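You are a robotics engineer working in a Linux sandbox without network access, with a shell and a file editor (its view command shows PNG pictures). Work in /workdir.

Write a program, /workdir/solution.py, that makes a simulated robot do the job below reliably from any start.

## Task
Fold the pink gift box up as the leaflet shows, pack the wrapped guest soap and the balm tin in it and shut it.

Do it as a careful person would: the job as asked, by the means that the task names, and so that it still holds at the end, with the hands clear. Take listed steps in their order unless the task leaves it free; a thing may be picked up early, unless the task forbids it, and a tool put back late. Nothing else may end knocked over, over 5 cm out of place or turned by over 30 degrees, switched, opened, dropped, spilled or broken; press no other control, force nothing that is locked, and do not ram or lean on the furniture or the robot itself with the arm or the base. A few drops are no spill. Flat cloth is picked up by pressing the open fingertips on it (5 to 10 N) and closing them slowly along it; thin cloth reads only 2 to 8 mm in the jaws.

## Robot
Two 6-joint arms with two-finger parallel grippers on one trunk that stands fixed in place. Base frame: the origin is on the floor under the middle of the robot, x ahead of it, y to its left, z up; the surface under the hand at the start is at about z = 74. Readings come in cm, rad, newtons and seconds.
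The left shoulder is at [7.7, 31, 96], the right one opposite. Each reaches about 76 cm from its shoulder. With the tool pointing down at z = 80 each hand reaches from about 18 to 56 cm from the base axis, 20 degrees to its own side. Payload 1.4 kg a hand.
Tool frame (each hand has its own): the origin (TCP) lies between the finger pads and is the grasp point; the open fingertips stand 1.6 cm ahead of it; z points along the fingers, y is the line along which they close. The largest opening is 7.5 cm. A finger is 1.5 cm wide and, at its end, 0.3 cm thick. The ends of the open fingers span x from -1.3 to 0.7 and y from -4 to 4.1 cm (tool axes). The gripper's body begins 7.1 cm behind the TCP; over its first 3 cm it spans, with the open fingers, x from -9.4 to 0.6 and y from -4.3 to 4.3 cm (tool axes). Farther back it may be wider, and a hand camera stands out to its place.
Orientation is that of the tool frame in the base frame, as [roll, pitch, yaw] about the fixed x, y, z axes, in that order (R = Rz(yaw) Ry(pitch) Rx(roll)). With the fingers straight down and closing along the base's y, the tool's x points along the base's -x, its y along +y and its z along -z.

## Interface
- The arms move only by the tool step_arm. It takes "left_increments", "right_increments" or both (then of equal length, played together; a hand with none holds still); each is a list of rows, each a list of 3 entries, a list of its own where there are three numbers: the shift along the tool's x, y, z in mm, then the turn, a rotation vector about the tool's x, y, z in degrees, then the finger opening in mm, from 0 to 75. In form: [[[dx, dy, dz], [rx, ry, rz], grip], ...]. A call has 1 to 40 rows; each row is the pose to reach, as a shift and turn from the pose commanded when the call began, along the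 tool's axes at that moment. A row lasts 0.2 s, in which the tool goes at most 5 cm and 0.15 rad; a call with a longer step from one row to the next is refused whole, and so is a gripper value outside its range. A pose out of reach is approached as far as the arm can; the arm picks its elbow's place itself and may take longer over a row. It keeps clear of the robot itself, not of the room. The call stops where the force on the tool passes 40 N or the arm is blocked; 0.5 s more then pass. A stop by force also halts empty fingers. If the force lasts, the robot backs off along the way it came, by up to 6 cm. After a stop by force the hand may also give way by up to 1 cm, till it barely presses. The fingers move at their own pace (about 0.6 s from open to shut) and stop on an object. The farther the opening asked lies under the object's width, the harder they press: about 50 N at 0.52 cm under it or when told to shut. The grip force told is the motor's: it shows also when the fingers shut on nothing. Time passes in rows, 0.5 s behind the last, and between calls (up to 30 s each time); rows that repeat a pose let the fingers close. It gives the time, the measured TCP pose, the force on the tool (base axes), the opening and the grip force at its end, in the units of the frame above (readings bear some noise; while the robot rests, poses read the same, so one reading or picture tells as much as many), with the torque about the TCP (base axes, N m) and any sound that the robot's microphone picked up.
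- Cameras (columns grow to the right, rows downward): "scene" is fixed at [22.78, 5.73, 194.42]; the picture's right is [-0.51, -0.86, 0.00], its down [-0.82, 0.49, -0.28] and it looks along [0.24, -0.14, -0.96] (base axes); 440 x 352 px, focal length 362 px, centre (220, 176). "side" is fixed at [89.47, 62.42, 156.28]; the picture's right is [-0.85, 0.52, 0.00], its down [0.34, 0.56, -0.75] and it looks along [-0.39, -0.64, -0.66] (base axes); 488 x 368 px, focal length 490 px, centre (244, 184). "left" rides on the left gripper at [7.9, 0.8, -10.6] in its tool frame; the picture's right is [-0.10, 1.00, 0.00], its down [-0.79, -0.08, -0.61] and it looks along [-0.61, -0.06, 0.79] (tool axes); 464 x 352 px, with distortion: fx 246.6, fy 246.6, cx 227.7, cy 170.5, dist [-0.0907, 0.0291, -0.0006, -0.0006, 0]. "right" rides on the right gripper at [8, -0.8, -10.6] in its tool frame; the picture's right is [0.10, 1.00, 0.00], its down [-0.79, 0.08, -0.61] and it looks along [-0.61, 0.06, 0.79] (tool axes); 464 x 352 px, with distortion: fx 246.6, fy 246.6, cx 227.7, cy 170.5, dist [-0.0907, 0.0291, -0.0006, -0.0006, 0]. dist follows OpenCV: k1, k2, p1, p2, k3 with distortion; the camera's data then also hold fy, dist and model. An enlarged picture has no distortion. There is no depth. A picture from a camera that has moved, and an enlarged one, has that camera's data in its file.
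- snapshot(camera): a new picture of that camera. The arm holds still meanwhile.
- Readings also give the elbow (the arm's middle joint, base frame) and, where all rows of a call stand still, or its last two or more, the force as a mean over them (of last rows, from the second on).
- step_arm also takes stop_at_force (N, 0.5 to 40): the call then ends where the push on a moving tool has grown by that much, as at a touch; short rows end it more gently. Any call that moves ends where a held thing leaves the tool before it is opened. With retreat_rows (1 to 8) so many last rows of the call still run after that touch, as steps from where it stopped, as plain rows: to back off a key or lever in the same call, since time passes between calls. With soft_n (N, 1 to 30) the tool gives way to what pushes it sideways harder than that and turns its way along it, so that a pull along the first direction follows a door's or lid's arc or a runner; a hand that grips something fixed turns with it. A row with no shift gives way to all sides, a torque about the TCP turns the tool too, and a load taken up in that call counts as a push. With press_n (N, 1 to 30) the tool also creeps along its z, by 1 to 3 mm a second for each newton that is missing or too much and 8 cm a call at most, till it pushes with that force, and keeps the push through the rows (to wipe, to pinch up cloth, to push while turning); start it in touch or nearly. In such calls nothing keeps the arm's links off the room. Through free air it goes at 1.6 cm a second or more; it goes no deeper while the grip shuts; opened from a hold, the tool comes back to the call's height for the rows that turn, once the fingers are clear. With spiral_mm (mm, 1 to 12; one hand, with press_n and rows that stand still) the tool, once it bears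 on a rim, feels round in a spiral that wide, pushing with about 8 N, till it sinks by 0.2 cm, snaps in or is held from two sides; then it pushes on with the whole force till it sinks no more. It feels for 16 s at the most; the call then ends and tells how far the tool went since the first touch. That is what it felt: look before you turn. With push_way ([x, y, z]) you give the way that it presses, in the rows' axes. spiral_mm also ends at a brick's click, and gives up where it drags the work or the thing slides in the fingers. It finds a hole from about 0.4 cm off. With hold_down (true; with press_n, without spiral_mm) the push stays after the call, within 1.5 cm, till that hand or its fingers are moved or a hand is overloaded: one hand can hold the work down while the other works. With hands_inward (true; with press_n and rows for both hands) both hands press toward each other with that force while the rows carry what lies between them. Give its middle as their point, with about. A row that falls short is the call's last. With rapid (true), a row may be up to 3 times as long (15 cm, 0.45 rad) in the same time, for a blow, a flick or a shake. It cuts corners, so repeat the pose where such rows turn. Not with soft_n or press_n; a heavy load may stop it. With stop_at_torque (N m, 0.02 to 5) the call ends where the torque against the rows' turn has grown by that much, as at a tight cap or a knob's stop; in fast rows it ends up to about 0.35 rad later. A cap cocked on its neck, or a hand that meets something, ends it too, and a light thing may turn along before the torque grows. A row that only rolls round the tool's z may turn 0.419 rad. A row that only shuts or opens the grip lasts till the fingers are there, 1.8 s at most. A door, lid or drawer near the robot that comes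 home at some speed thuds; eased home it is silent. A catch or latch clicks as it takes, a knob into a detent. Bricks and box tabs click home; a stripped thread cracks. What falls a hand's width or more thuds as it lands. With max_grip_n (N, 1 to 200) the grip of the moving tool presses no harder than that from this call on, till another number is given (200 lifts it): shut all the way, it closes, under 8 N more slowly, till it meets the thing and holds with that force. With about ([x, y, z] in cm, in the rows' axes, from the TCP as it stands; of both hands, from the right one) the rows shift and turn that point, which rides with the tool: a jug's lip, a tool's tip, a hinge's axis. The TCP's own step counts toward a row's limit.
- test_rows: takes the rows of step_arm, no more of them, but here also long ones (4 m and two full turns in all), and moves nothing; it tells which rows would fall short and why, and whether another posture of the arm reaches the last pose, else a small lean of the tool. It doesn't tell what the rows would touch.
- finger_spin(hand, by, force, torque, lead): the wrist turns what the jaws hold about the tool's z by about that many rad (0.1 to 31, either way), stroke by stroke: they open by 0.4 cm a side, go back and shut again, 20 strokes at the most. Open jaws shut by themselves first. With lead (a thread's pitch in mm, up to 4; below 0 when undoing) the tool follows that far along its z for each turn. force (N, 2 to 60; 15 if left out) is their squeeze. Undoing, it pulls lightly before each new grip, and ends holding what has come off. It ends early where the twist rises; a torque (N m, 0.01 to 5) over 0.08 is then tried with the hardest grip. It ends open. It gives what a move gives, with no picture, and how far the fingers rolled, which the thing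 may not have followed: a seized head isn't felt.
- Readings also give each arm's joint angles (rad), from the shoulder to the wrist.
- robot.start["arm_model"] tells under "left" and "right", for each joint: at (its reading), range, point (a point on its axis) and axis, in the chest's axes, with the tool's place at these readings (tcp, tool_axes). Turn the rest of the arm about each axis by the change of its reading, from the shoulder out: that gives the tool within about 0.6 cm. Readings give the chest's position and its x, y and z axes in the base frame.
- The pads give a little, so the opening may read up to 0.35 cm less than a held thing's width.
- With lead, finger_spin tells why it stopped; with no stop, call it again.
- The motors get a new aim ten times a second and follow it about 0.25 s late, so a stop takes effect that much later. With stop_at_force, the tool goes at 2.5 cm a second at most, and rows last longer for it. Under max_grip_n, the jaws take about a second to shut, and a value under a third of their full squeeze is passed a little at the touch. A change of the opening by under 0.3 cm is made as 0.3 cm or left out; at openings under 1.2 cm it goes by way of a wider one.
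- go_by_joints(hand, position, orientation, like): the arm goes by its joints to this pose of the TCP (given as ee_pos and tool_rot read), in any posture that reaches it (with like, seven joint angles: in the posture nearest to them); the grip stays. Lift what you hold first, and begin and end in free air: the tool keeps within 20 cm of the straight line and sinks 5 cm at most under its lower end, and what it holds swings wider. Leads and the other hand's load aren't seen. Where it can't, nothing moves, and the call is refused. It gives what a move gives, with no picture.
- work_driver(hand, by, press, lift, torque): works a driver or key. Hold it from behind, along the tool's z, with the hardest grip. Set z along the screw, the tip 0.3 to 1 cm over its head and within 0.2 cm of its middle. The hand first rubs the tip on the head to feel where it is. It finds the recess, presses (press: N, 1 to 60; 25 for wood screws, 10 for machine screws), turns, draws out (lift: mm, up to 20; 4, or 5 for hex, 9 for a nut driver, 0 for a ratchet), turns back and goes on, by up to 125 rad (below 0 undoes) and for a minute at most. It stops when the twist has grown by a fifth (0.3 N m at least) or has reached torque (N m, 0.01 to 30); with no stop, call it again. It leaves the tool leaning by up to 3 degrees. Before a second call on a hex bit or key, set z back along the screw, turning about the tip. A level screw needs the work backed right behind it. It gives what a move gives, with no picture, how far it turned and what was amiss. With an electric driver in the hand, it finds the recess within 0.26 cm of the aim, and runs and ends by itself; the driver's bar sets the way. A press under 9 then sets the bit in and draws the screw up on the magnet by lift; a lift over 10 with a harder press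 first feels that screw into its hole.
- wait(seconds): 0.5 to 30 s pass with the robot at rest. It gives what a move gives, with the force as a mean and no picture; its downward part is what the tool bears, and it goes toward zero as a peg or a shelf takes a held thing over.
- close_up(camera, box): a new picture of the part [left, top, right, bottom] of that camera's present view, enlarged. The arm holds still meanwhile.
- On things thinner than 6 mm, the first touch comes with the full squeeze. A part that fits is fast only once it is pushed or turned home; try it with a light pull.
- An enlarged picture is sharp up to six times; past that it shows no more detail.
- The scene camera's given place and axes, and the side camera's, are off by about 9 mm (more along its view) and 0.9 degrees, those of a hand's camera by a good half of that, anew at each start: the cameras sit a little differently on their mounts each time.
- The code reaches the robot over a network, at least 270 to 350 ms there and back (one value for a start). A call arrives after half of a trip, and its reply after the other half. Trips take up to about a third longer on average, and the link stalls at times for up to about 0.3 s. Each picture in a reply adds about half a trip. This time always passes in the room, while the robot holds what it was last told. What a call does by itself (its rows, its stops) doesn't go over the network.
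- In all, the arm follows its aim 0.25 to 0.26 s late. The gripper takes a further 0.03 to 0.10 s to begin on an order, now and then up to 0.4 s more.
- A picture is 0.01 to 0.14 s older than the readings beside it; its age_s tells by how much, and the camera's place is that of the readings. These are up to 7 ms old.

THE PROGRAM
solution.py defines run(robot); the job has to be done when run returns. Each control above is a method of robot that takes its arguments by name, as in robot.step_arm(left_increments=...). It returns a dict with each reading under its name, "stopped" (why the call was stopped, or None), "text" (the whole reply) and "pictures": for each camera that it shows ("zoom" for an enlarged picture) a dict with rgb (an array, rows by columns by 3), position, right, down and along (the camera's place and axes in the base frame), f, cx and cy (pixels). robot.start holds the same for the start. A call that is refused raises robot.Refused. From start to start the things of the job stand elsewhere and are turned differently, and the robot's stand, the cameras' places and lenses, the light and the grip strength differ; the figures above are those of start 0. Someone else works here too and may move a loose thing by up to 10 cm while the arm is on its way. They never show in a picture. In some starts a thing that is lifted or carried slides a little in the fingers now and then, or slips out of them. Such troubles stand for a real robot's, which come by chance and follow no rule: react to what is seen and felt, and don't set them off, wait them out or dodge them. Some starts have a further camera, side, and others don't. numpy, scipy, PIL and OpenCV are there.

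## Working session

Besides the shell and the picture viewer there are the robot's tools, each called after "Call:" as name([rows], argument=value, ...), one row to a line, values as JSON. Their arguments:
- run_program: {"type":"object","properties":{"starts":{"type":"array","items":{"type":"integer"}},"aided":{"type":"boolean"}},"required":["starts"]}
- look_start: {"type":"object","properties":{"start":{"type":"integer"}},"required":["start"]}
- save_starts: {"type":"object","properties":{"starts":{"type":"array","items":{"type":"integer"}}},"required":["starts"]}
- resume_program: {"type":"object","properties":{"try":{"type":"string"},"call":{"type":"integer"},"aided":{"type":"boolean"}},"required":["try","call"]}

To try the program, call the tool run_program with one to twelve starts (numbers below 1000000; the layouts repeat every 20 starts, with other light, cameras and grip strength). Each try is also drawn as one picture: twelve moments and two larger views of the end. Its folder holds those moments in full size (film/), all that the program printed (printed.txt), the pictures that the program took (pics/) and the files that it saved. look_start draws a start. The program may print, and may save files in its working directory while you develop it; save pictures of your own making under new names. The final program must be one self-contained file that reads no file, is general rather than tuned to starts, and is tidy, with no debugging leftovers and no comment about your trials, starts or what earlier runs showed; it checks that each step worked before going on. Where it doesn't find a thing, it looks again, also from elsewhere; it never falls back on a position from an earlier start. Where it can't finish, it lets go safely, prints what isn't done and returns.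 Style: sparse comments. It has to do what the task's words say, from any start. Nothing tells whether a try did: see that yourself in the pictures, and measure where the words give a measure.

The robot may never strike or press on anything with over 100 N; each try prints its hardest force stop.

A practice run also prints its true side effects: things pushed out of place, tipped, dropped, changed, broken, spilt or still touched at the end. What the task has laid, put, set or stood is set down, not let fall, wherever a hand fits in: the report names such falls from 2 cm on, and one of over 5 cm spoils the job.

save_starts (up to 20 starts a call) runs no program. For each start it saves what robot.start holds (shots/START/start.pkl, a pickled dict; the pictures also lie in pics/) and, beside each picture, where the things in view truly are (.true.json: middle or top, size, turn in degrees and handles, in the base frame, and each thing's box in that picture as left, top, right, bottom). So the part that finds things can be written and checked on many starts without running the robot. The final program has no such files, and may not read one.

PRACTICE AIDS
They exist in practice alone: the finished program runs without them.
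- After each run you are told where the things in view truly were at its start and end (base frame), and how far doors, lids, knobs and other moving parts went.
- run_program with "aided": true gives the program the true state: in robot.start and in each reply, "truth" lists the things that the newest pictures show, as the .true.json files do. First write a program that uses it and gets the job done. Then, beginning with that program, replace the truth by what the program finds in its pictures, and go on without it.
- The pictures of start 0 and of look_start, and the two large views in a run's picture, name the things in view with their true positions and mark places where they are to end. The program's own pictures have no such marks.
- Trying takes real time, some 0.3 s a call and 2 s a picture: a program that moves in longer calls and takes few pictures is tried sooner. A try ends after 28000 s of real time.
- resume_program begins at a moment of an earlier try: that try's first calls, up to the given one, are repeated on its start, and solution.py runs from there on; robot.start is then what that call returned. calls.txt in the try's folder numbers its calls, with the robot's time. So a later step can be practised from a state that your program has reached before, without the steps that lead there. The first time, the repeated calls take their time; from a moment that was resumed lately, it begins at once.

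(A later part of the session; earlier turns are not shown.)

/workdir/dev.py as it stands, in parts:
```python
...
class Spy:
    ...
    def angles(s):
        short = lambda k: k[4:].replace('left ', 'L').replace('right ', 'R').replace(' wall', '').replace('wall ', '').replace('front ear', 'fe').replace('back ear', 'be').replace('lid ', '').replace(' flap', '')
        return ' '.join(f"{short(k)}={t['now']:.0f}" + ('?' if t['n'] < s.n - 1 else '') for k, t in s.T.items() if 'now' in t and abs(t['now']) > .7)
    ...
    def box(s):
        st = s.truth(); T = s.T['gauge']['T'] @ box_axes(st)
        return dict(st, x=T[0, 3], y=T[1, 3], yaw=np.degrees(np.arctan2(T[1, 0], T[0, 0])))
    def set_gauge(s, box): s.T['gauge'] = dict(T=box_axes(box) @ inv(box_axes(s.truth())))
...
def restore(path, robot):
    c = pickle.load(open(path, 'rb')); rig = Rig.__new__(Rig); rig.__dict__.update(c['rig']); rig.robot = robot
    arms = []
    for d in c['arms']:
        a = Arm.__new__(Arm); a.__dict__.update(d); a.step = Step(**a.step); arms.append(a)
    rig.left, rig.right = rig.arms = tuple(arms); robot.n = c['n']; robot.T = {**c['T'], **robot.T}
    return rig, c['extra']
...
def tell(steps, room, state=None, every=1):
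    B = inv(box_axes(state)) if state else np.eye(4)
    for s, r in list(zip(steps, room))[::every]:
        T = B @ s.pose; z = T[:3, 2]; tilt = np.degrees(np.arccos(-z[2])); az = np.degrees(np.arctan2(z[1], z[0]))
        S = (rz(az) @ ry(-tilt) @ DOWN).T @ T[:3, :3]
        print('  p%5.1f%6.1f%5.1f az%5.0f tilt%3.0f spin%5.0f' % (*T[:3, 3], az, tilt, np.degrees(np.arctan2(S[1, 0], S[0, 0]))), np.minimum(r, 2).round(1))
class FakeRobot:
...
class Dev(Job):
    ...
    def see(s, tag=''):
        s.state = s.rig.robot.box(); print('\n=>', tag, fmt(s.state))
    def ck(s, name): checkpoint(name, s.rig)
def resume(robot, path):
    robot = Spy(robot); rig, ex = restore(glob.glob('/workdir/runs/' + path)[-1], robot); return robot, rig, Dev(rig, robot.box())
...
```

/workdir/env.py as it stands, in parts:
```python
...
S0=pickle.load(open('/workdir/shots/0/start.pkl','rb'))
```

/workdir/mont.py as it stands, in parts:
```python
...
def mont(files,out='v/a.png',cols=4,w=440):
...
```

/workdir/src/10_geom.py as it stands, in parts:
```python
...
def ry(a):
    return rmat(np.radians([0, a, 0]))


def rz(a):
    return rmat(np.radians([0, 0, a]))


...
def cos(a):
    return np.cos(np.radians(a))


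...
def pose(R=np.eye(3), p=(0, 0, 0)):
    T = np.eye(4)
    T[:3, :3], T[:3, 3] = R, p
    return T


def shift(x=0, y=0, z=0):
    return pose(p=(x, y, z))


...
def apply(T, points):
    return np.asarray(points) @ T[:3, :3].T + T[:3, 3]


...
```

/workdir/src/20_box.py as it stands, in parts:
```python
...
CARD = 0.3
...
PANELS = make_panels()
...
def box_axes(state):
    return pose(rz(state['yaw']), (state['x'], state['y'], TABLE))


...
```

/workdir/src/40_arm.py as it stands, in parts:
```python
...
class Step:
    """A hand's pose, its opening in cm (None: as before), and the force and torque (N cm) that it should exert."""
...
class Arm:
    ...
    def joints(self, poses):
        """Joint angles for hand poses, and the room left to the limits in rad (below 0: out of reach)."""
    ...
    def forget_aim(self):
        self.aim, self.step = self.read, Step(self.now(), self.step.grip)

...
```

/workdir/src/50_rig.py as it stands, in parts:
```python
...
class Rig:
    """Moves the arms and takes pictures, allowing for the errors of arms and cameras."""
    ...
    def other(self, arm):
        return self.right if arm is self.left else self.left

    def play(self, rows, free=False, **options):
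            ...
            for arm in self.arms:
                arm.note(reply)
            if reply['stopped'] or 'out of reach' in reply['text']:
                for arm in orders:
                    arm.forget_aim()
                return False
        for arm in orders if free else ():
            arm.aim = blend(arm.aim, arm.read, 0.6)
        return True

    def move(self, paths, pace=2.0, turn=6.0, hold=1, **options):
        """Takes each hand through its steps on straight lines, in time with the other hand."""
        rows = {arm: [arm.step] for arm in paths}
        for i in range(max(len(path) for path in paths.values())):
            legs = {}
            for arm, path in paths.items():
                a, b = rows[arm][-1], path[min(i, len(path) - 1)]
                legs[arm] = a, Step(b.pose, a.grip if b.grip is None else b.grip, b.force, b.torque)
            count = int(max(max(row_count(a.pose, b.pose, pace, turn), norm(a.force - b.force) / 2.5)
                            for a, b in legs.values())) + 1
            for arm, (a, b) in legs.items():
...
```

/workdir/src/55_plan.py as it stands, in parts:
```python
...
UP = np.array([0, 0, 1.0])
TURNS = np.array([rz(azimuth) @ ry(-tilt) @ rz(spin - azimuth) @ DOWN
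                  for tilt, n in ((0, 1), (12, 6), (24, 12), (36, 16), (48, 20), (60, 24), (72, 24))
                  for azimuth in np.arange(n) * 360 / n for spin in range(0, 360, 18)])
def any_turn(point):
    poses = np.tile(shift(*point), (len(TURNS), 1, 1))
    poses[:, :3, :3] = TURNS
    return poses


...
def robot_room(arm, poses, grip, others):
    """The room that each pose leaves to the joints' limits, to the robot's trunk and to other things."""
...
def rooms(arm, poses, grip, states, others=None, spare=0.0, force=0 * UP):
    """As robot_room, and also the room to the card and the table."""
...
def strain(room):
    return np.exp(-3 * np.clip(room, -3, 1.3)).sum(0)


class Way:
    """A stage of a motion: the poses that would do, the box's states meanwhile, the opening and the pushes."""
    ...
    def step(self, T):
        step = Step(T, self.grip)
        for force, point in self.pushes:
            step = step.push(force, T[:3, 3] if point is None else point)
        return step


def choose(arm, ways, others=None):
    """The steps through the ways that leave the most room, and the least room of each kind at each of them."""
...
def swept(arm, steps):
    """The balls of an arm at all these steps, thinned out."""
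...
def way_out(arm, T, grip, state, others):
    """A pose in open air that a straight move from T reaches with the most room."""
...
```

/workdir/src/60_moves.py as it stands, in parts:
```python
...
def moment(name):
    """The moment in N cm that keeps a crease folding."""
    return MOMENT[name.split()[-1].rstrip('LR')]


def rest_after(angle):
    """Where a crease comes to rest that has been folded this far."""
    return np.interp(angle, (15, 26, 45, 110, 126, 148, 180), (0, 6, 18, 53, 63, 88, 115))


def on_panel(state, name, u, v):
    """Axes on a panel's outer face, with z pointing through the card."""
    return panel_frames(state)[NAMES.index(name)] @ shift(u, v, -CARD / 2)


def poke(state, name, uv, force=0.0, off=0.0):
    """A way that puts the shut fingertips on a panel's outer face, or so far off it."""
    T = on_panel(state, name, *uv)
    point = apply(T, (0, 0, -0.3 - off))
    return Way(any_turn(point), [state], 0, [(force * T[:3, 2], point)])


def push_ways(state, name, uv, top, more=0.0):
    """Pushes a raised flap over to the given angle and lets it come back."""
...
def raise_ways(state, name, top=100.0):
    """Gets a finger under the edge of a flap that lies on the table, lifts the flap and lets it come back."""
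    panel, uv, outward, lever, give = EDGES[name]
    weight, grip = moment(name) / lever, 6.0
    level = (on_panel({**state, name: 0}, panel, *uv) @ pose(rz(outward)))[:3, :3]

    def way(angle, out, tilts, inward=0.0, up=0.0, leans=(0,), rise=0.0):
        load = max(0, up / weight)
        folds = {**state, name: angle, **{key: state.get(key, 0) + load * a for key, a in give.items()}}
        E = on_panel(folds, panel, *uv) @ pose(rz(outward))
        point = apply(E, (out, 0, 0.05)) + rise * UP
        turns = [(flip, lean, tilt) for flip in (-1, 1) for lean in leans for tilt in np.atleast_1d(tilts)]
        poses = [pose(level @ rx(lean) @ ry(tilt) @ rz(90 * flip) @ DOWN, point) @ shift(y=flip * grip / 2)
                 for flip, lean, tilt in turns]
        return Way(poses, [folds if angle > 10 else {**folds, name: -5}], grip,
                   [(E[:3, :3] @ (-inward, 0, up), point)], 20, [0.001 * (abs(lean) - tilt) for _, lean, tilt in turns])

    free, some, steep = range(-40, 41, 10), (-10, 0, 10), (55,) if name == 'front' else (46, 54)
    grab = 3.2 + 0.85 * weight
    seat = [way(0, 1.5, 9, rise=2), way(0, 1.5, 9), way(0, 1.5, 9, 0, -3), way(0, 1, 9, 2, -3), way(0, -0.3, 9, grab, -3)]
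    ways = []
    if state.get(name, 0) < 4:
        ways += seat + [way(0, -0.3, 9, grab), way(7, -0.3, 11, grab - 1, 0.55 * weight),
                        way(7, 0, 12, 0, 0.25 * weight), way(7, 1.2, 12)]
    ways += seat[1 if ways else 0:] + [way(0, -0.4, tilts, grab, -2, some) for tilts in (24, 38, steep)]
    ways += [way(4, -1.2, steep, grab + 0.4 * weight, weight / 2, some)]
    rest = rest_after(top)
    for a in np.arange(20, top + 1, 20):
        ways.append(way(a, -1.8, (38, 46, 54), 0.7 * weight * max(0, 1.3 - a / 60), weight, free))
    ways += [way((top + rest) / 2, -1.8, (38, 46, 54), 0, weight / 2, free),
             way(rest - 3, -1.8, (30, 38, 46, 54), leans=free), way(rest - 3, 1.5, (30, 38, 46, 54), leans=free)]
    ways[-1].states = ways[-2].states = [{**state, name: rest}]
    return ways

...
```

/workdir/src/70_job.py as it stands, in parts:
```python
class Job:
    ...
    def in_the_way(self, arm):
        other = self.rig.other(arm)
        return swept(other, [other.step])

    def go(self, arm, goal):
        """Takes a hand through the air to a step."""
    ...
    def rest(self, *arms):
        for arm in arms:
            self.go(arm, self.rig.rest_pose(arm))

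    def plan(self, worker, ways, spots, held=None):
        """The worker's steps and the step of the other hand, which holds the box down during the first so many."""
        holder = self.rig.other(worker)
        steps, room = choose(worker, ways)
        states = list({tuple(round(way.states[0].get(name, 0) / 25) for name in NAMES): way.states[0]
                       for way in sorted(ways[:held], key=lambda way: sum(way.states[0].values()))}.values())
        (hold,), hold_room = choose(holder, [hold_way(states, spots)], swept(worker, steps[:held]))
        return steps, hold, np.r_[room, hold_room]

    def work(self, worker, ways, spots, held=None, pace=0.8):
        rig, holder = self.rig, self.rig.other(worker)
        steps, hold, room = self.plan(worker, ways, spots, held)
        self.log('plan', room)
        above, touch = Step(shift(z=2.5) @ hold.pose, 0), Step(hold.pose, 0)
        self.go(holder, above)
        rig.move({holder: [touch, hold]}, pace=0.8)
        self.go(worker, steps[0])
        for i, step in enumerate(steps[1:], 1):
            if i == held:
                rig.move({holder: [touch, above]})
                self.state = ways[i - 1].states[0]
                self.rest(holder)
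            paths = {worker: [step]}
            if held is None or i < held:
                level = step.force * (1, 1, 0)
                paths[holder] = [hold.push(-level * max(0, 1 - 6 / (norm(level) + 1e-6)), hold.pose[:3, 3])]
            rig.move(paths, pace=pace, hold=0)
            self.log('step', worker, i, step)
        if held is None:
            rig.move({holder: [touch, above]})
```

```bash
cd /workdir && cat ex/e9.py ex/e16.py ex/e17.py mk.sh mont.py env.py t12.py t14.py; ls; ls runs | tail -5; cat shots/0/pics/000_scene.true.json | head -c 3500
```

```text
def run(robot):
    robot=Spy(robot); rig,ex=restore('/workdir/runs/012_start4/ck_cal.pkl',robot); robot.set_gauge(ex['box'])
    L,R=rig.arms; box=robot.box(); goal=dict(x=39,y=-17,yaw=-95)
    H={L:(rx(-35)@DOWN,(-3,7,.3)),R:(rx(15)@ry(-15)@DOWN,(18,-5,.3))}
    at=lambda a,B,dz=0: pose(H[a][0],apply(B,H[a][1])+(0,0,dz))
    for _ in range(2):
        Bs=[blend(box_axes(box),box_axes(goal),t) for t in np.linspace(0,1,3+int(abs(goal['yaw']-box['yaw'])/8))]
        rig.travel({a:Step(at(a,Bs[0],2),0) for a in H},2)
        paths={}
        for a in H:
            paths[a]=[Step(at(a,Bs[0])),Step(at(a,Bs[0]),force=(0,0,-4))]
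            for A,B in zip(Bs,Bs[1:]):
                d=at(a,B)[:3,3]-at(a,A)[:3,3]; paths[a].append(Step(at(a,B),force=2.2*d/norm(d)+(0,0,-4)))
            paths[a]+=[Step(at(a,Bs[-1])),Step(at(a,Bs[-1],3))]
        rig.move(paths,pace=1.0); box=robot.box(); print('dragged',fmt(box))
    checkpoint('drag',rig,box=box)
    B=box_axes(box)
    def S(u,z,tilt,v=0,force=(0,0,0),grip=0): return Step(B@pose(rx(10*(tilt>12))@ry(tilt)@rz(90)@DOWN,(u,v,z)),grip,B[:3,:3]@force)
    rig.travel({L:S(-3.5,2.5,-50),R:S(31,2,5)})
    rig.move({L:[S(-3.5,.3,-50),S(-3.5,.3,-50,force=(0,0,-9))],R:[S(31,0,5),S(31,0,5,force=(0,0,-1.5))]},pace=.7)
    rig.move({R:[S(29.5,0,5,force=(-2,0,-.7))]},pace=.4); print('in',tipin(R,box),R.force,robot.angles())
    def arc(r,a): return 5.65+r*cos(a),r*sin(a)
    for a,r,t in((5,23.4,5),(12,23.3,5),(20,23,10),(28,22.3,20),(35,21,30)):
        rig.move({R:[S(*arc(r,a),t)]},pace=.8); print(a,tipin(R,box),robot.angles())
    rig.robot.snapshot(camera='side')
    for u,z,t in((20,10,45),(16,8,55),(12,5,60),(9.5,4.2,60)):
        rig.move({R:[S(u,z,t)]},pace=1); print(u,z,tipin(R,box),robot.angles())
    rig.robot.snapshot(camera='side')
    def push(a,r=5):
        u,z=arc(r,a); f=.085*np.radians(a)/r*100; n=np.array([-sin(a),0,cos(a)])
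        return S(u-.3*n[0],z-.3*n[2],np.interp(a,[45,90,130,175],[60,45,25,5]),force=f*n)
    for a in (70,90,110,130):
        rig.move({R:[push(a)]},pace=1); print(a,tipin(R,box),robot.angles(),fmt(robot.box())[:26])
    rig.robot.snapshot(camera='side')
    checkpoint('130',rig,box=box)
    rig.move({L:[S(-3.5,.5,-50),S(-9,2,-50),S(-21,3,-50)]}); print('out',robot.angles(),fmt(robot.box())[:26])
    for a in (145,160,170,178):
        rig.move({R:[push(a)]},pace=1); print(a,tipin(R,box),robot.angles(),fmt(robot.box())[:26])
    rig.robot.snapshot(camera='side')
    checkpoint('178',rig,box=box)
    for a in (160,140,120,100,80,60):
        s=push(a); s.force*=max(0,(a-85)/90)*178/a
        rig.move({R:[s]},pace=1); print(a,tipin(R,box),robot.angles(),fmt(robot.box())[:26])
    rig.robot.snapshot(camera='side')
    checkpoint('up',rig,box=box)
def run(robot):
    robot,rig,job=resume(robot,'015_start4/ck_drag.pkl'); L,R=rig.arms
    job.rest(R)
    job.watch=('back','lid','tuck')
    job.work(R,raise_ways(job.state,'back'),[(0,0,0),(-2,0,0),(-3.5,0,0.02)]); job.see(); job.ck('b1')
    if job.state['back']<30: return
    job.work(R,push_ways(job.state,'back',(10.9,0),148,12),[(-2,0,0),(-3,0,0.02),(-2,5,0.02),(-2,-5,0.02)]); job.see(); job.ck('b2')
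    job.rest(R); job.watch=('front',)
    job.work(L,raise_ways(job.state,'front'),[(u,v,0) for u in (-2,0,2) for v in (-4,0,4)]); job.see(); job.ck('f1')
    if job.state['front']<30: return
    job.work(L,push_ways(job.state,'front',(-10.9,-3),148,12),[(u,v,0) for u in (1.5,3) for v in (-5,-2,2)]); job.see(); job.ck('f2')
def run(robot):
    robot,rig,job=resume(robot,'015_start4/ck_drag.pkl'); L,R=rig.arms; grip=6
    for W,H,name,u,az,grab,spots in ((L,R,'front',-12.45,180,6.5,[(1,0,0)]),(R,L,'back',29.4,0,4.2,[(-2,0,0)])):
        job.see(); st=job.state
        ways=raise_ways(st,name,60); steps,hold,room=job.plan(W,ways,spots)
        flip=np.sign(((inv(box_axes(st)@pose(rz(az)))@steps[0].pose)[0,1]))*-1
        job.go(W,Step(shift(z=3)@steps[0].pose,6)); above=Step(shift(z=2.5)@hold.pose,0); job.go(H,above); rig.move({H:[Step(hold.pose,0),hold]},pace=.8)
        def attempt(v,tilt,roll):
            st=robot.box(); E=box_axes(st)@shift(u,v)@pose(rz(az)); out=[]
            def S(x,z,t,i=0,up=0):
                p=apply(E,(x,0,z)); return Step(pose(E[:3,:3]@ry(t)@rz(90*flip)@DOWN,p)@shift(y=flip*grip/2),grip).push(E[:3,:3]@(-i,0,up),p)
            def M(*ss,pace=.8):
                rig.move({W:list(ss)},pace=pace,hold=0); t=robot.truth(); out.append('%.1f'%(t['front']*1.19 if name=='front' else t['back']*4.15+t['lid']*2.96+t['tuck']*1.06))
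            M(S(1.5,1,tilt),S(-1.5,1,tilt),S(-1.5,.3,tilt,0,-3),S(-1.5,1,tilt),S(1.5,1,tilt))
            seat=[S(1.5,.05,tilt),S(1.5,.05,tilt,0,-2.5),S(1,.05,tilt,2,-2.5),S(-.3,.05,tilt,grab,-2.5)]
            M(*seat,S(-.4,.2,roll,grab,-2))
            M(S(-.2,.2,roll,0,-1),S(1.5,.4,roll),S(1.5,.4,tilt))
            M(*seat)
            M(S(-.4,.1,55 if name=='front' else 48,grab,-2),S(-.6,.2,55 if name=='front' else 48,grab+1,-1))
            M(S(0,.3,50),S(2,1,40),S(2,1,9))
            print((v,tilt,roll),' '.join(out),fmt(robot.box())[:24])
        for v in (-3,3):
          for a in ((4,42),(1,42),(4,30),(7,42)):
            attempt(v,*a)
        rig.move({H:[Step(hold.pose,0),above]})
#!/bin/bash
# mk.sh [experiment]: build solution.py
if [ -z "$1" ]; then cat src/*.py > solution.py; else cat src/[1-8]*.py dev.py ex/$1.py > solution.py; fi
python -m py_compile solution.py
import sys,glob,cv2,numpy as np,os
def mont(files,out='v/a.png',cols=4,w=440):
    ims=[]
    for f in files:
        im=cv2.imread(f); h=int(w*0.78)
        k=min(w/im.shape[1],h/im.shape[0]); im=cv2.resize(im,None,fx=k,fy=k,interpolation=cv2.INTER_CUBIC if k>1 else cv2.INTER_AREA)
        t=np.zeros((h,w,3),np.uint8); t[:im.shape[0],:im.shape[1]]=im[:h,:w]
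        cv2.putText(t,os.path.basename(f)[:-4],(3,14),0,.5,(0,255,255),1); ims.append(t)
    while len(ims)%cols: ims.append(ims[0]*0)
    cv2.imwrite(out,np.vstack([np.hstack(ims[i:i+cols]) for i in range(0,len(ims),cols)]))
if __name__=='__main__':
    run=sys.argv[1]
    run=sorted(glob.glob('runs/*'))[-1] if run=='-' else sorted(glob.glob(f'runs/{run}*'))[-1]
    fs=[f for f in sorted(glob.glob(run+'/pics/*.png')) if not os.path.basename(f).startswith('000')]
    sel=sys.argv[2] if len(sys.argv)>2 else ':'
    fs=eval(f'fs[{sel}]') if ':' in sel else [fs[int(i)] for i in sel.split(',')]
    mont(fs,cols=int(sys.argv[3]) if len(sys.argv)>3 else 4,w=int(sys.argv[4]) if len(sys.argv)>4 else 400); print(run,len(fs))
import glob,pickle,json,time,re,os,sys
for f in sorted(glob.glob('/workdir/src/[1-8]*.py')): exec(open(f).read())
exec(open('/workdir/dbg.py').read()); exec(open('/workdir/dev.py').read())
S0=pickle.load(open('/workdir/shots/0/start.pkl','rb'))
exec(open('env.py').read())
rig=Rig(FakeRobot(S0)); L,R=rig.arms
st=dict(x=37.6,y=-17.1,yaw=-88.6,front=0,back=0); job=Job(rig,st)
def show(w,ways,spots,held=None,every=2):
    t=time.time(); steps,hold,room=job.plan(w,ways,spots,held); print('t %.1f'%(time.time()-t), room.min(0)); tell(steps[::every]+[hold],list(room[:-1][::every])+[room[-1]],st)
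show(R,raise_ways(st,'back'),[(0,0,0),(-2,0,0),(-3.5,0,0.02)],every=3)
st['back']=48
show(R,push_ways(st,'back',(10.9,0),148,8),[(-2,0,0),(-3.5,0,0),(-3.5,5,0),(-3.5,-5,0)],7,every=1)
st['back']=88
show(L,raise_ways(st,'front'),[(u,v,0) for u in (-2,0,2) for v in (-4,0,4)],every=3)
st['front']=48
show(L,push_ways(st,'front',(-10.9,-3),148,8),[(u,v,0) for u in (1.5,3) for v in (-5,-2,2)])
exec(open('env.py').read())
rig=Rig(FakeRobot(S0)); L,R=rig.arms
def scan(w,f,xs,ys,yaws,**folds):
    print('     '+''.join('%18s'%('yaw %d'%a) for a in yaws))
    for x in xs:
        print('x=%d '%x,end='')
        for yaw in yaws:
            print(' |',end='')
            for y in ys:
                _,r=choose(w,f(dict(folds,x=x,y=y,yaw=yaw))); print('%4d'%(10*min(r[:,:2].min(),2)),end='')
        print()
if __name__=='__main__':
  scan(R,lambda s:raise_ways(s,'back'),(32,37,42),(-8,-14,-20,-26),(-80,-95,-110,-125))
  scan(L,lambda s:raise_ways(s,'front'),(32,37,42),(-8,-14,-20,-26),(-65,-80,-95,-110))
  scan(L,lambda s:raise_ways(s,'outerL'),(32,37,42),(-14,-20,-26,-32),(20,0,-20,-40))
  scan(R,lambda s:raise_ways(s,'outerR'),(32,37,42),(-8,-14,-20,-26),(20,0,-20,-40))
__pycache__
box0.py
cal.pkl
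ck
dbg.py
dev.py
env.py
ex
geo.py
kin0.py
lib0.py
mk.sh
mont.py
pics
rect.py
runs
shots
solution.py
src
start0
t1.py
t10.py
t11.py
t12.py
t13.py
t14.py
t2.py
t3.py
t4.py
t5.py
t6.py
t7.py
t8.py
t9.py
v
vis0.py
034_start4
035_start4
036_start4
037_start4
038_start4
{"time_s": 0.0, "things": [{"name": "pink gift box", "centre": [34.4, -16.0, 74.1], "size": [17.6, 11.3, 0.3], "yaw": -79.0, "tilt": 0, "foot_top_z": [74.0, 74.3], "box": [232, 182, 290, 236]}, {"name": "wrapped guest soap", "centre": [47.0, 21.3, 75.4], "size": [7.0, 4.5, 2.0], "yaw": -112.0, "tilt": 0, "foot_top_z": [74.4, 76.4], "box": [135, 221, 158, 238]}, {"name": "pink gift box inside", "top": [34.8, -15.9, 74.3], "size": [13.2, 8.6], "yaw": -79.0}, {"name": "balm tin", "centre": [43.5, 12.5, 75.3], "size": [5.0, 5.0, 1.8], "yaw": -112.0, "tilt": 0, "foot_top_z": [74.4, 76.2], "box": [167, 217, 183, 233]}, {"name": "pink gift box back wall", "centre": [43.3, -14.3, 74.1], "moves": "turns", "axis": [0.19, -0.98, 0.0], "pivot": [39.9, -14.9, 74.1], "now": -0.0, "shut_open": [90.0, 0.0], "box": [219, 174, 259, 210]}, {"name": "pink gift box front wall", "centre": [25.5, -17.7, 74.1], "moves": "turns", "axis": [-0.19, 0.98, 0.0], "pivot": [28.8, -17.0, 74.1], "now": 0.0, "shut_open": [90.0, 0.0], "box": [255, 205, 307, 251]}, {"name": "pink gift box right outer wall", "centre": [36.7, -28.0, 74.1], "moves": "turns", "axis": [-0.98, -0.19, 0.0], "pivot": [36.1, -24.6, 74.1], "now": -0.0, "shut_open": [90.0, 0.0], "box": [275, 174, 308, 198]}, {"name": "pink gift box right back ear", "centre": [45.2, -25.1, 74.1], "handles": [[45.2, -27.1, 74.1]], "moves": "turns", "axis": [-0.98, -0.19, 0.0], "pivot": [45.0, -22.6, 74.1], "now": 0.0, "shut_open": [90.0, 0.0]}, {"name": "pink gift box left outer wall", "centre":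 [32.1, -3.9, 74.1], "moves": "turns", "axis": [0.98, 0.19, 0.0], "pivot": [32.7, -7.3, 74.1], "now": -0.0, "shut_open": [90.0, 0.0], "box": [216, 211, 254, 250]}, {"name": "pink gift box left back ear", "centre": [41.1, -3.5, 74.1], "handles": [[40.3, -1.7, 74.1]], "moves": "turns", "axis": [0.98, 0.19, 0.0], "pivot": [41.8, -5.9, 74.1], "now": 0.0, "shut_open": [90.0, 0.0], "box": [211, 195, 232, 219]}, {"name": "pink gift box right front ear", "centre": [27.7, -28.5, 74.1], "handles": [[28.5, -30.3, 74.1]], "moves": "turns", "axis": [-0.98, -0.19, 0.0], "pivot": [27.0, -26.0, 74.1], "now": -0.0, "shut_open": [90.0, 0.0], "box": [298, 194, 314, 217]}, {"name": "pink gift box right wall top", "centre": [37.4, -31.7, 74.1], "moves": "turns", "axis": [-0.98, -0.19, 0.0], "pivot": [37.3, -31.3, 74.1], "now": 0.0, "shut_open": [90.0, 0.0]}, {"name": "pink gift box left front ear", "centre": [23.6, -6.8, 74.1], "handles": [[23.6, -4.9, 74.1]], "moves": "turns", "axis": [0.98, 0.19, 0.0], "pivot": [23.8, -9.3, 74.1], "now": -0.0, "shut_open": [90.0, 0.0], "box": [245, 237, 268, 258]}, {"name": "pink gift box lid", "centre": [52.0, -12.6, 74.1], "moves": "turns", "axis": [0.19, -0.98, 0.0], "pivot": [46.6, -13.6, 74.1], "now": -0.0, "shut_open": [90.0, 0.0], "box": [200, 144, 245, 193]}, {"name": "pink gift box left wall top", "centre": [31.4, -0.3, 74.1], "moves": "turns", "axis": [0.98, 0.19, 0.0], "pivot": [31.5, -0.6, 74.1], "now": 0.0, "shut_open": [90.0, 0.0], "box": [216, 225, 238, 250]}, {"name": "pink gift box right inner wall", "centre": [38.1, -35.3, 74.1], "handles": [[38.6, -37.8, 74.1]], "moves": "turns", "axis": [-0.98, -0.19, 0.0], "pivot": [37.5, -32.0, 74.1], "now": 0.0, "shut_open": [90.0, 0.0]}]}
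```

View /workdir/start0/pics/000_side.png

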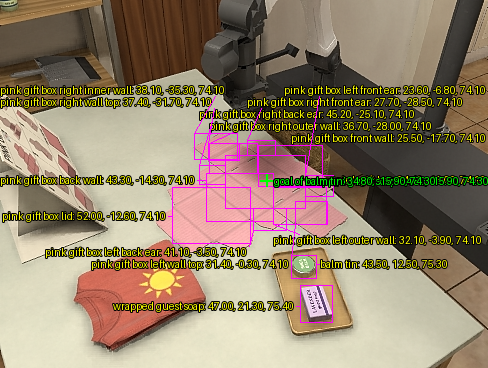

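```bash
cd /workdir
python - <<'EOF'
s=open('src/60_moves.py').read()
a=s.index("    free, some, steep =")
b=s.index("    ways += [way(4, -1.2")
s=s[:a]+'''    free, some, steep = range(-40, 41, 10), (-10, 0, 10), (55,) if name == 'front' else (46, 54)
    grab, slant = 3.0 + 0.85 * weight, 4.0
    seat = [way(0, 1.5, slant), way(0, 1.5, slant, 0, -2.5), way(0, 1, slant, 2, -2.5), way(0, -0.3, slant, grab, -2.5)]
    ways = [way(0, 1.5, slant, rise=2)]
    if state.get(name, 0) < 4:
        ways += seat + [way(0, -0.4, 22, grab, -2), way(0, -0.4, 40, grab, -2), way(0, -0.2, 40, 0, -1),
                        way(0, 1.5, 36, rise=0.4), way(0, 1.5, 20, rise=0.4)]
    ways += seat + [way(0, -0.4, tilts, grab, -2, some) for tilts in (22, 38, steep)]
'''+s[b:]
s=s.replace("weight, grip = moment(name) / lever, 6.0","weight, grip = moment(name) / lever, 7.2")
s+='''

def drag_ways(states, uv):
    """Slides the flat blank through these places with a fingertip pressed on it."""
    points = [apply(box_axes(state), (*uv, CARD)) for state in states]
    upright = TURNS[:, 2, 2] < -cos(40)

    def way(point, force=0 * UP):
        return Way(any_turn(point)[upright], [], 0, [(force, None)], 12)

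    ways = [way(points[0] + 2 * UP), way(points[0]), way(points[0], -4 * UP)]
    ways += [way(b, 2.2 * (b - a) / (norm(b - a) + 0.1) - 4 * UP) for a, b in zip(points, points[1:])]
    return ways + [way(points[-1]), way(points[-1] + 3 * UP)]


def wall_grips(state, v, depth=2.0):
    """Hand poses that pinch the front wall from above."""
    T = on_panel(state, 'front', -12.45 + depth, v) @ shift(z=CARD / 2)
    return np.array([T @ pose(ry(90) @ rz(90) @ ry(lean) @ rz(spin)) for lean in range(-45, 46, 15) for spin in (0, 180)])
'''
open('src/60_moves.py','w').write(s)
s=open('src/70_job.py').read()
s=s.replace("    def plan(self",'''    def between(self, goal, count):
        way = {key: goal[key] - self.state[key] for key in goal}
        return [{**self.state, **{key: self.state[key] + t * d for key, d in way.items()}} for t in np.linspace(0, 1, count)]

    def drag(self, goal):
        """Slides the flat blank toward the goal with a fingertip of each hand."""
        states = self.between(goal, 3 + int(abs(goal['yaw'] - self.state['yaw']) / 15))
        spots = np.array([(0, 19), (0, -19), (0, 12), (0, -12), (26, 0), (18, 4), (18, -4), (9, 5), (9, -5), (-9, 5), (-9, -5), (0, 0)])
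        tracks = np.array([apply(box_axes(state), np.c_[spots, np.zeros(len(spots))]) for state in states])
        spans = [norm(tracks - arm.shoulder, axis=-1).max(0) for arm in self.rig.arms]
        near = np.maximum(0, 29 - tracks[..., 0].min(0))
        apart = tracks[:, :, None] - tracks[:, None]
        score = (np.minimum(norm(apart[0], axis=-1), 30) + 2 * np.minimum(apart[..., 1].min(0), 16)
                 - 3 * (np.maximum(0, spans[0] - 58) + near)[:, None] - 3 * (np.maximum(0, spans[1] - 58) + near))
        paths, others = {}, None
        for arm, i in zip(self.rig.arms, np.unravel_index(np.argmax(score), score.shape)):
            paths[arm], room = choose(arm, drag_ways(states, spots[i]), others)
            others = swept(arm, paths[arm][1::2])
        self.gather({arm: path[0] for arm, path in paths.items()})
        self.rig.move(paths, pace=1.0)

    def gather(self, goals):
        """Takes the hands to their steps, one after the other."""
        first, second = goals
        if robot_room(first, goals[first].pose[None], goals[first].grip, self.in_the_way(first))[2] < 1:
            self.rest(second)
        for arm in first, second:
            self.go(arm, goals[arm])

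    def carry(self, arm, goal):
        """Slides the box to the goal by its front wall."""
        states = self.between(goal, 2 + int(abs(goal['yaw'] - self.state['yaw']) / 20))
        options = []
        for v in (-4, 4):
            poses = np.array([wall_grips(state, v) for state in states])
            room = np.array([rooms(arm, p, 2.5, [state], self.in_the_way(arm)) for p, state in zip(poses, states)])
            cost = strain(room.min(0))
            options.append((cost.min(), poses[:, np.argmin(cost)]))
        poses = min(options, key=lambda option: option[0])[1]
        self.go(arm, Step(poses[0] @ shift(z=-4), 2.5))
        self.rig.move({arm: [Step(poses[0], 2.5)]}, pace=1.0)
        self.rig.move({arm: [Step(poses[0], 0)]}, hold=4)
        self.rig.move({arm: [Step(T) for T in poses]}, pace=1.2, turn=4, hold=2)
        self.rig.move({arm: [Step(poses[-1], 2.5)]}, hold=3)
        self.rig.move({arm: [Step(poses[-1] @ shift(z=-4))]})

    def plan(self''')
s=s.replace('''        self.go(holder, above)
        rig.move({holder: [touch, hold]}, pace=0.8)
        self.go(worker, steps[0])
''','''        self.gather({holder: above, worker: steps[0]})
        rig.move({holder: [touch, hold]}, pace=0.8)
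''')
s=s.replace('''            rig.move(paths, pace=pace, hold=0)
''','''            if not rig.move(paths, pace=pace, hold=0):
                self.back_off()
                return False
''')
s+='''        return True

    def back_off(self):
        """Takes both hands clear after a motion was cut short."""
        paths = {}
        for arm in self.rig.arms:
            arm.forget_aim()
            paths[arm] = [Step(way_out(arm, arm.step.pose, arm.step.grip, self.state, self.in_the_way(arm)))]
        self.rig.move(paths, hold=3)
        for arm in self.rig.arms:
            arm.forget_aim()
'''
open('src/70_job.py','w').write(s)
EOF
cat > ex/e18.py <<'EOF'
def run(robot):
    robot=Spy(robot); rig,ex=restore('/workdir/runs/012_start4/ck_cal.pkl',robot); robot.set_gauge(ex['box'])
    job=Dev(rig,robot.box()); L,R=rig.arms; job.see(); job.quiet=1.0
    for goal in (dict(x=38,y=-24,yaw=-50),dict(x=39,y=-20,yaw=-100),dict(x=39,y=-15,yaw=-100)):
        for _ in range(2):
            if max(abs(goal[k]-job.state[k])/w for k,w in (('x',1.5),('y',1.5),('yaw',5)))<1: break
            job.drag(goal); job.see()
    job.ck('drag')
    job.watch=('front',)
    job.work(L,raise_ways(job.state,'front',60),[(u,v,0) for u in (-2,0,2) for v in (-4,0,4)]); job.see(); job.ck('f1')
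    job.watch=('back','lid','tuck')
    job.work(R,raise_ways(job.state,'back'),[(0,0,0),(-2,0,0),(-3.5,0,0.02)]); job.see(); job.ck('b1')
    if job.state['back']<30: return
    job.watch=('back',)
    job.work(R,push_ways(job.state,'back',(10.9,0),148,12),[(-2,0,0),(-3,0,0.02),(-2,5,0.02),(-2,-5,0.02)]); job.see(); job.ck('b2')
EOF
cat > t15.py <<'EOF'
exec(open('env.py').read())
rig=Rig(FakeRobot(S0)); L,R=rig.arms
def show(st,w,ways,spots,held=None,every=2):
    job=Job(rig,st);t=time.time(); steps,hold,room=job.plan(w,ways,spots,held); print('t %.1f'%(time.time()-t), room.min(0)); 
    if every: tell(steps[::every]+[hold],list(room[:-1][::every])+[room[-1]],st)
if __name__=='__main__':
  st=dict(x=39,y=-15,yaw=-100,front=0,back=0)
  show(st,L,raise_ways(st,'front',60),[(u,v,0) for u in (-2,0,2) for v in (-4,0,4)],every=0)
  show(st,R,raise_ways(st,'back'),[(0,0,0),(-2,0,0),(-3.5,0,0.02)],every=0)
  for T in wall_grips(dict(st,front=90,yaw=0),4)[[0,6,7]]: print(T[:3].ravel())
EOF
python t15.py; ./mk.sh e18
```

```text
t 4.1 [1.17 3.17 1.32 0.84]
t 1.0 [0.43 2.1  1.63 0.86]
[  0.     1.     0.    33.35   0.71   0.    -0.71 -11.    -0.71   0.    -0.71  78.95]
[ -0.     1.     0.    33.35   1.     0.     0.   -11.    -0.     0.    -1.    78.95]
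[  0.    -1.     0.    33.35  -1.    -0.     0.   -11.     0.    -0.    -1.    78.95]
```

Call:
resume_program(try="012_start4", call=41, aided=true)

```text
start 4: the program ran to its end; ended at 315 s after 89 calls; force stops 1, the hardest at 40 N; side effects: gift box back is still touched; gift box front is still touched; picture: runs/039_start4/film.png
truly, at the start (base frame, cm): pink gift box middle [32.2, -17.3, 74.1], turned -93.0 degrees; wrapped guest soap middle [43.8, 26.1, 75.4], turned -95.0 degrees; pink gift box inside top [32.6, -17.4, 74.3], turned -93.0 degrees; balm tin middle [43.0, 16.8, 75.3], turned -95.0 degrees; pink gift box back wall middle [41.2, -17.8, 74.1], turned to -0.0 degrees (shut 90.0, open 0.0); pink gift box left inner wall middle [33.1, 2.3, 74.1], turned to 0.0 degrees (shut 90.0, open 0.0); pink gift box left wall top middle [32.9, -1.4, 74.1], turned to 0.0 degrees (shut 90.0, open 0.0); pink gift box left back ear middle [41.6, -6.8, 74.1], turned to 0.0 degrees (shut 90.0, open 0.0); pink gift box left outer wall middle [32.7, -5.1, 74.1], turned to -0.0 degrees (shut 90.0, open 0.0); pink gift box front wall middle [23.1, -16.9, 74.1], turned to -0.0 degrees (shut 90.0, open 0.0); pink gift box right back ear middle [40.5, -28.8, 74.1], turned to 0.0 degrees (shut 90.0, open 0.0); pink gift box right outer wall middle [31.6, -29.6, 74.1], turned to -0.0 degrees (shut 90.0, open 0.0); pink gift box lid middle [50.1, -18.2, 74.1], turned to -0.0 degrees (shut 90.0, open 0.0); pink gift box left front ear middle [23.8, -5.9, 74.1], turned to -0.0 degrees (shut 90.0, open 0.0); pink gift box left lid wing middle [50.6, -8.0, 74.1], turned to 0.0 degrees (shut 90.0, open 0.0); bamboo tray middle [43.4,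 22.0, 74.6], turned -95.0 degrees
truly, at the end (base frame, cm): pink gift box middle [37.8, -15.2, 74.9], turned 166.0 degrees; wrapped guest soap middle [43.8, 26.1, 75.4], turned -95.0 degrees; pink gift box inside top [37.7, -15.6, 75.1], turned 166.0 degrees; balm tin middle [43.0, 16.8, 75.3], turned -95.0 degrees; pink gift box back wall middle [35.9, -22.7, 78.3], turned to 44.2 degrees (shut 90.0, open 0.0); pink gift box lid middle [34.8, -27.6, 85.7], turned to 6.2 degrees (shut 90.0, open 0.0); pink gift box front wall middle [39.9, -6.5, 74.3], turned to 10.0 degrees (shut 90.0, open 0.0); pink gift box left back ear middle [46.7, -25.2, 78.2], turned to 0.0 degrees (shut 90.0, open 0.0); pink gift box left lid wing middle [44.7, -30.0, 85.6], turned to 0.2 degrees (shut 90.0, open 0.0); pink gift box left front ear middle [50.5, -9.2, 74.3], turned to 0.3 degrees (shut 90.0, open 0.0); pink gift box left outer wall middle [49.7, -18.1, 74.9], turned to 0.7 degrees (shut 90.0, open 0.0); pink gift box right back ear middle [25.3, -20.0, 78.2], turned to 0.0 degrees (shut 90.0, open 0.0); pink gift box right lid wing middle [24.8, -25.2, 85.7], turned to 0.1 degrees (shut 90.0, open 0.0); pink gift box right front ear middle [29.1, -4.0, 74.3], turned to 0.2 degrees (shut 90.0, open 0.0); pink gift box right outer wall middle [25.8, -12.3, 74.9], turned to 0.5 degrees (shut 90.0, open 0.0); pink gift box tuck flap middle [33.7, -31.9, 92.9], turned to 1.1 degrees (shut 90.0, open 0.0)
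truly, parts that move: pink gift box back wall turns from 90 (shut) to 0 (open) degrees: -0 at the start, -0 to 96 on the way, 44.2 at the end; pink gift box left inner wall turns from 90 (shut) to 0 (open) degrees: 0 at the start, 0 to 0.2 on the way, 0.2 at the end; pink gift box left wall top turns from 90 (shut) to 0 (open) degrees: 0 at the start, -0.1 to 0 on the way, -0.1 at the end; pink gift box left back ear turns from 90 (shut) to 0 (open) degrees: 0 at the start, 0 to 0.1 on the way, 0 at the end; pink gift box left outer wall turns from 90 (shut) to 0 (open) degrees: -0 at the start, -0 to 2.2 on the way, 0.7 at the end; pink gift box front wall turns from 90 (shut) to 0 (open) degrees: -0 at the start, -0 to 37.7 on the way, 10 at the end; pink gift box right back ear turns from 90 (shut) to 0 (open) degrees: 0 at the start, 0 to 0.1 on the way, 0 at the end; pink gift box right outer wall turns from 90 (shut) to 0 (open) degrees: -0 at the start, -0 to 0.6 on the way, 0.5 at the end

=>  x=32.8 y=-16.9 yaw=-2.1
 [44]>> stopped in row 27 (left hand): the force on the tool passed its limit at 40 N (the readings are from after the

=>  x=34.1 y=-20.6 yaw=-24.0

=>  x=37.3 y=-23.8 yaw=-44.2

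=>  x=37.9 y=-20.4 yaw=-86.0

=>  x=38.7 y=-19.8 yaw=-95.8

=>  x=39.0 y=-16.5 yaw=-99.3

=>  x=38.8 y=-15.5 yaw=-99.9
## checkpoint drag call 59 t=163
room [1.1 3.1 2.  0.8] hold [3.6 4.6 1.3 4. ]
1:0.2 2:0.1 3:0.1 4:0.1 5:0.7 6:1.2 7:1.2 8:1.2 9:1.2 10:1.2 11:1.2 12:1.2 13:1.1 14:2.5 15:3.0 16:5.3 17:12 18:19 19:28 20:38(-0.5,-0.4,-1.2) 21:36 22:23 23:16 
=>  x=38.7 y=-15.9 yaw=-97.2 front=16
## checkpoint f1 call 86 t=214
room [1.4 1.1 2.  0.5] hold [2.1 3.9 1.7 1.5]
1:0.0/-0.0/0.0 2:0.0/-0.0/0.0 3:0.0/-0.0/0.0 4:0.0/-0.0/0.0 5:0.1/0.1/-0.0 6:0.2/0.3/-0.0 7:0.2/0.3/-0.0 8:-0.0/0.3/-0.0 9:0.0/0.3/-0.0 10:0.0/0.3/-0.0 11:0.0/0.3/-0.0 12:0.0/0.3/-0.0 13:0.0/0.3/-0.0 14:0.2/0.3/-0.0 15:0.3/0.4/-0.0 16:1.0/1.0/0.0 17:4.9/5.5/1.5 18:18/14/5.4 19:32/21/5.2 20:53/20/4.6 21:75/19/4.2 22:96/17/3.7 23:70/11/2.2 24:42/8/1.4 25:42/8/1.4 
=>  x=38.7 y=-15.9 yaw=-97.3 back=42 front=16 lid=8 tuck=1
## checkpoint b1 call 115 t=276
room [1.2 2.4 2.  1.2] hold [ 0.4  4.5  1.4 -0.4]
1:41 2:42(-1.0,-0.3,0.8) 3:54(-1.1,-0.4,0.8) 4:68 5:85 6:94(1.5,0.2,-1.6) 7:57(1.4,-1.0,-3.4) 8:47(0.3,-1.0,-2.3) 9:46(0.1,-0.7,-1.3) 10:44 11:44 
=>  x=38.3 y=-14.7 yaw=-103.1 back=44 front=10 lid=6 tuck=1
## checkpoint b2 call 130 t=314
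```

```bash
cd /workdir && ls runs/039_start4/film/ && sed -n 42,46p runs/039_start4/calls.txt | cut -c1-220 && python - <<'EOF'
from mont import *
fs=sorted(glob.glob('runs/039_start4/film/*'))
mont(fs[-4:],cols=2,w=560)
EOF
```

```text
00_65s.png
01_76s.png
02_92s.png
03_112s.png
04_132s.png
05_151s.png
06_171s.png
07_190s.png
08_214s.png
09_252s.png
10_283s.png
11_315s.png
42 75.7 s step_arm
43 79.0 s step_arm
44 85.3 s step_arm
45 91.9 s step_arm
46 97.7 s step_arm
```

View /workdir/v/a.png

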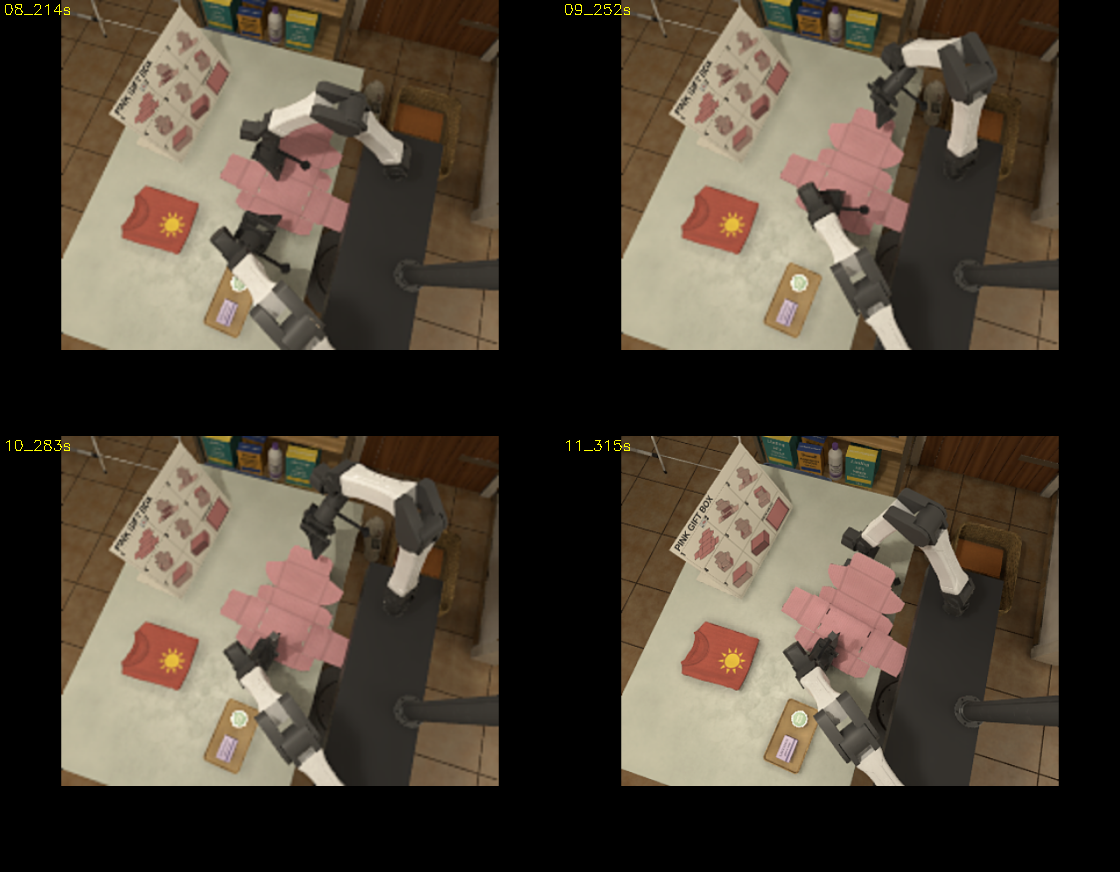

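```bash
cd /workdir && cat > t16.py <<'EOF'
exec(open('t15.py').read().split("if __name__")[0])
st=dict(x=38.8,y=-15.5,yaw=-100,front=0,back=44)
show(st,R,push_ways(st,'back',(10.9,0),148,12),[(u,v,0) for u in (-3,-4) for v in (-6,-3,0,3,6)],every=4)
show(st,R,push_ways(st,'back',(10.9,0),148,12),[(u,v,0) for u in (-3,-4) for v in (-6,-3,0,3,6)],7,every=40)
st=dict(x=32.8,y=-16.9,yaw=-2.1)
class J(Job):
    def gather(s,g): pass
job=J(rig,st)
def mv(paths,**k):
    for a,p in paths.items():
        for s in p: print(a.name,s.pose[:3,3].round(0),np.degrees(a.joints(s.pose)[0]).round(0),'%.2f'%a.joints(s.pose)[1])
rig.move=mv
job.drag(dict(x=38,y=-24,yaw=-50))
EOF
python t16.py
```

```text
t 4.9 [1.23 1.2  2.   0.69]
  p 10.6   0.0  2.6 az  175 tilt 72 spin   93 [1.3 2.  2.  0.9]
  p  5.5   0.0  5.4 az  175 tilt 60 spin   93 [1.8 2.  2.  2. ]
  p  2.8  -0.0  4.6 az  175 tilt 60 spin   93 [2. 2. 2. 2.]
  p -4.0  -6.0  0.3 az   25 tilt 60 spin  -93 [2.  1.2 2.  0.7]
t 4.4 [1.23 2.22 2.   0.69]
  p 10.6   0.0  2.6 az  175 tilt 72 spin   93 [1.3 2.  2.  0.9]
  p -4.0  -6.0  0.3 az  -12 tilt 36 spin -112 [2.  2.  2.  1.5]
left [33.  2. 76.] [ 37.  26. 144. -26.  85.  92.] 0.45
left [33.  2. 74.] [ 37.  31. 144. -31.  85.  92.] 0.45
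left [33.  2. 74.] [ 37.  31. 144. -31.  85.  92.] 0.45
left [38.  0. 74.] [ 35.  36. 132. -24.  84.  91.] 0.47
left [42. -2. 74.] [ 34.  41. 120. -17.  84.  90.] 0.48
left [46. -5. 74.] [ 34.  47. 106.  -9.  84.  90.] 0.48
left [49. -8. 74.] [35. 55. 90. -0. 84. 91.] 0.47
left [ 53. -12.  74.] [36. 64. 70. 10. 85. 92.] 0.45
left [ 53. -12.  74.] [36. 64. 70. 10. 85. 92.] 0.45
left [ 53. -12.  77.] [36. 60. 70. 14. 85. 92.] 0.45
right [ 32. -29.  76.] [ 7. 45. 99. 58. 99.  9.] 0.52
right [ 32. -29.  74.] [ 7. 48. 99. 55. 99.  9.] 0.57
right [ 32. -29.  74.] [ 7. 48. 99. 55. 99.  9.] 0.57
right [ 31. -30.  74.] [  6.  46. 103.  53. 100.   7.] 0.61
right [ 31. -31.  74.] [  4.  45. 106.  51. 100.   6.] 0.64
right [ 30. -31.  74.] [  3.  44. 108.  50. 100.   5.] 0.67
right [ 29. -32.  74.] [  3.  43. 110.  49. 101.   5.] 0.68
right [ 29. -32.  74.] [  3.  42. 111.  48. 101.   5.] 0.69
right [ 29. -32.  74.] [  3.  42. 111.  48. 101.   5.] 0.69
right [ 29. -32.  77.] [  3.  38. 111.  54. 101.   5.] 0.60
```

```bash
cd /workdir && python - <<'EOF'
s=open('src/60_moves.py').read()
a=s.index("def poke(")
b=s.index("EDGES = ")
s=s[:a]+'''def poke(state, name, uv, force=0.0, off=0.0, down=0.0):
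    """A way that puts the shut fingertips on a panel's outer face, or so far off it; down bends the push downward."""
    T = on_panel(state, name, *uv)
    point, push = apply(T, (0, 0, -0.3 - off)), T[:3, 2] - down * UP
    return Way(any_turn(point), [state], 0, [(force * push / (push @ T[:3, 2]), point)])


def push_ways(state, name, uv, angles, more=0.0):
    """Pushes a raised flap through the given angles and lets it come back."""
    _, pivot, axis, _ = PANELS[name]
    lever = abs(axis[0] * (uv[1] - pivot[1]) - axis[1] * (uv[0] - pivot[0]))
    force, now, top = moment(name) / lever, state.get(name, 0), angles[-1]
    rest, wall = rest_after(top), name in ('front', 'back')

    def way(angle, push=0.0, off=0.0):
        return poke({**state, name: angle}, name, uv, push, off, wall * np.interp(angle, (100, 125), (0, 1)))

    ways = [way(now, off=1.2), way(now)]
    for a in angles:
        if a > now + 5:
            ways.append(way(a, min(1, 0.15 + (a - now) / (15 + 0.6 * now)) * force + more * max(0, (a - 130) / (top - 130))))
    ways += [way(rest + t * (top - rest), t * force) for t in (0.67, 0.33, 0)]
    return ways + [way(rest, off=1.5)]


'''+s[b:]
s=s.replace('''    def way(point, force=0 * UP):
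        return Way(any_turn(point)[upright], [], 0, [(force, None)], 12)
''','''    def way(point, force=0 * UP):
        poses = any_turn(point)[upright]
        digging = np.maximum(0, poses[:, :2, 2] @ force[:2])
        return Way(poses, [], 0, [(force, None)], 12, digging + 0.2 * poses[:, 2, 2])
''')
open('src/60_moves.py','w').write(s)
EOF
cat > ex/e19.py <<'EOF'
def run(robot):
    robot,rig,job=resume(robot,'039_start4/ck_drag.pkl'); L,R=rig.arms; job.quiet=1.0
    job.watch=('back','lid')
    job.work(R,raise_ways(job.state,'back'),[(0,0,0),(-2,0,0),(-3.5,0,0.02)]); job.see(); job.ck('b1')
    if job.state['back']<30: return
    job.watch=('back',)
    w=push_ways(job.state,'back',(10.9,0),(60,80,100,115,130,140,148),12)
    job.work(R,w,[(u,v,0) for u in (-3,-3.8) for v in (-5,-2,2)],len(w)-6); job.see(); job.ck('b2')
    job.watch=('front',)
    job.work(L,raise_ways(job.state,'front'),[(u,v,0) for u in (-2,0,2) for v in (-4,0,4)]); job.see(); job.ck('f1')
    if job.state['front']<30: return
    w=push_ways(job.state,'front',(-10.9,-3),(60,80,100,115,130,140,148),12)
    job.work(L,w,[(u,v,0) for u in (1.5,3) for v in (-5,-2,2)],len(w)-6); job.see(); job.ck('f2')
    job.rest(R); job.carry(L,dict(x=38,y=-21,yaw=0)); job.see(); job.ck('B')
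EOF
./mk.sh e19
```

```text
(no output)
```

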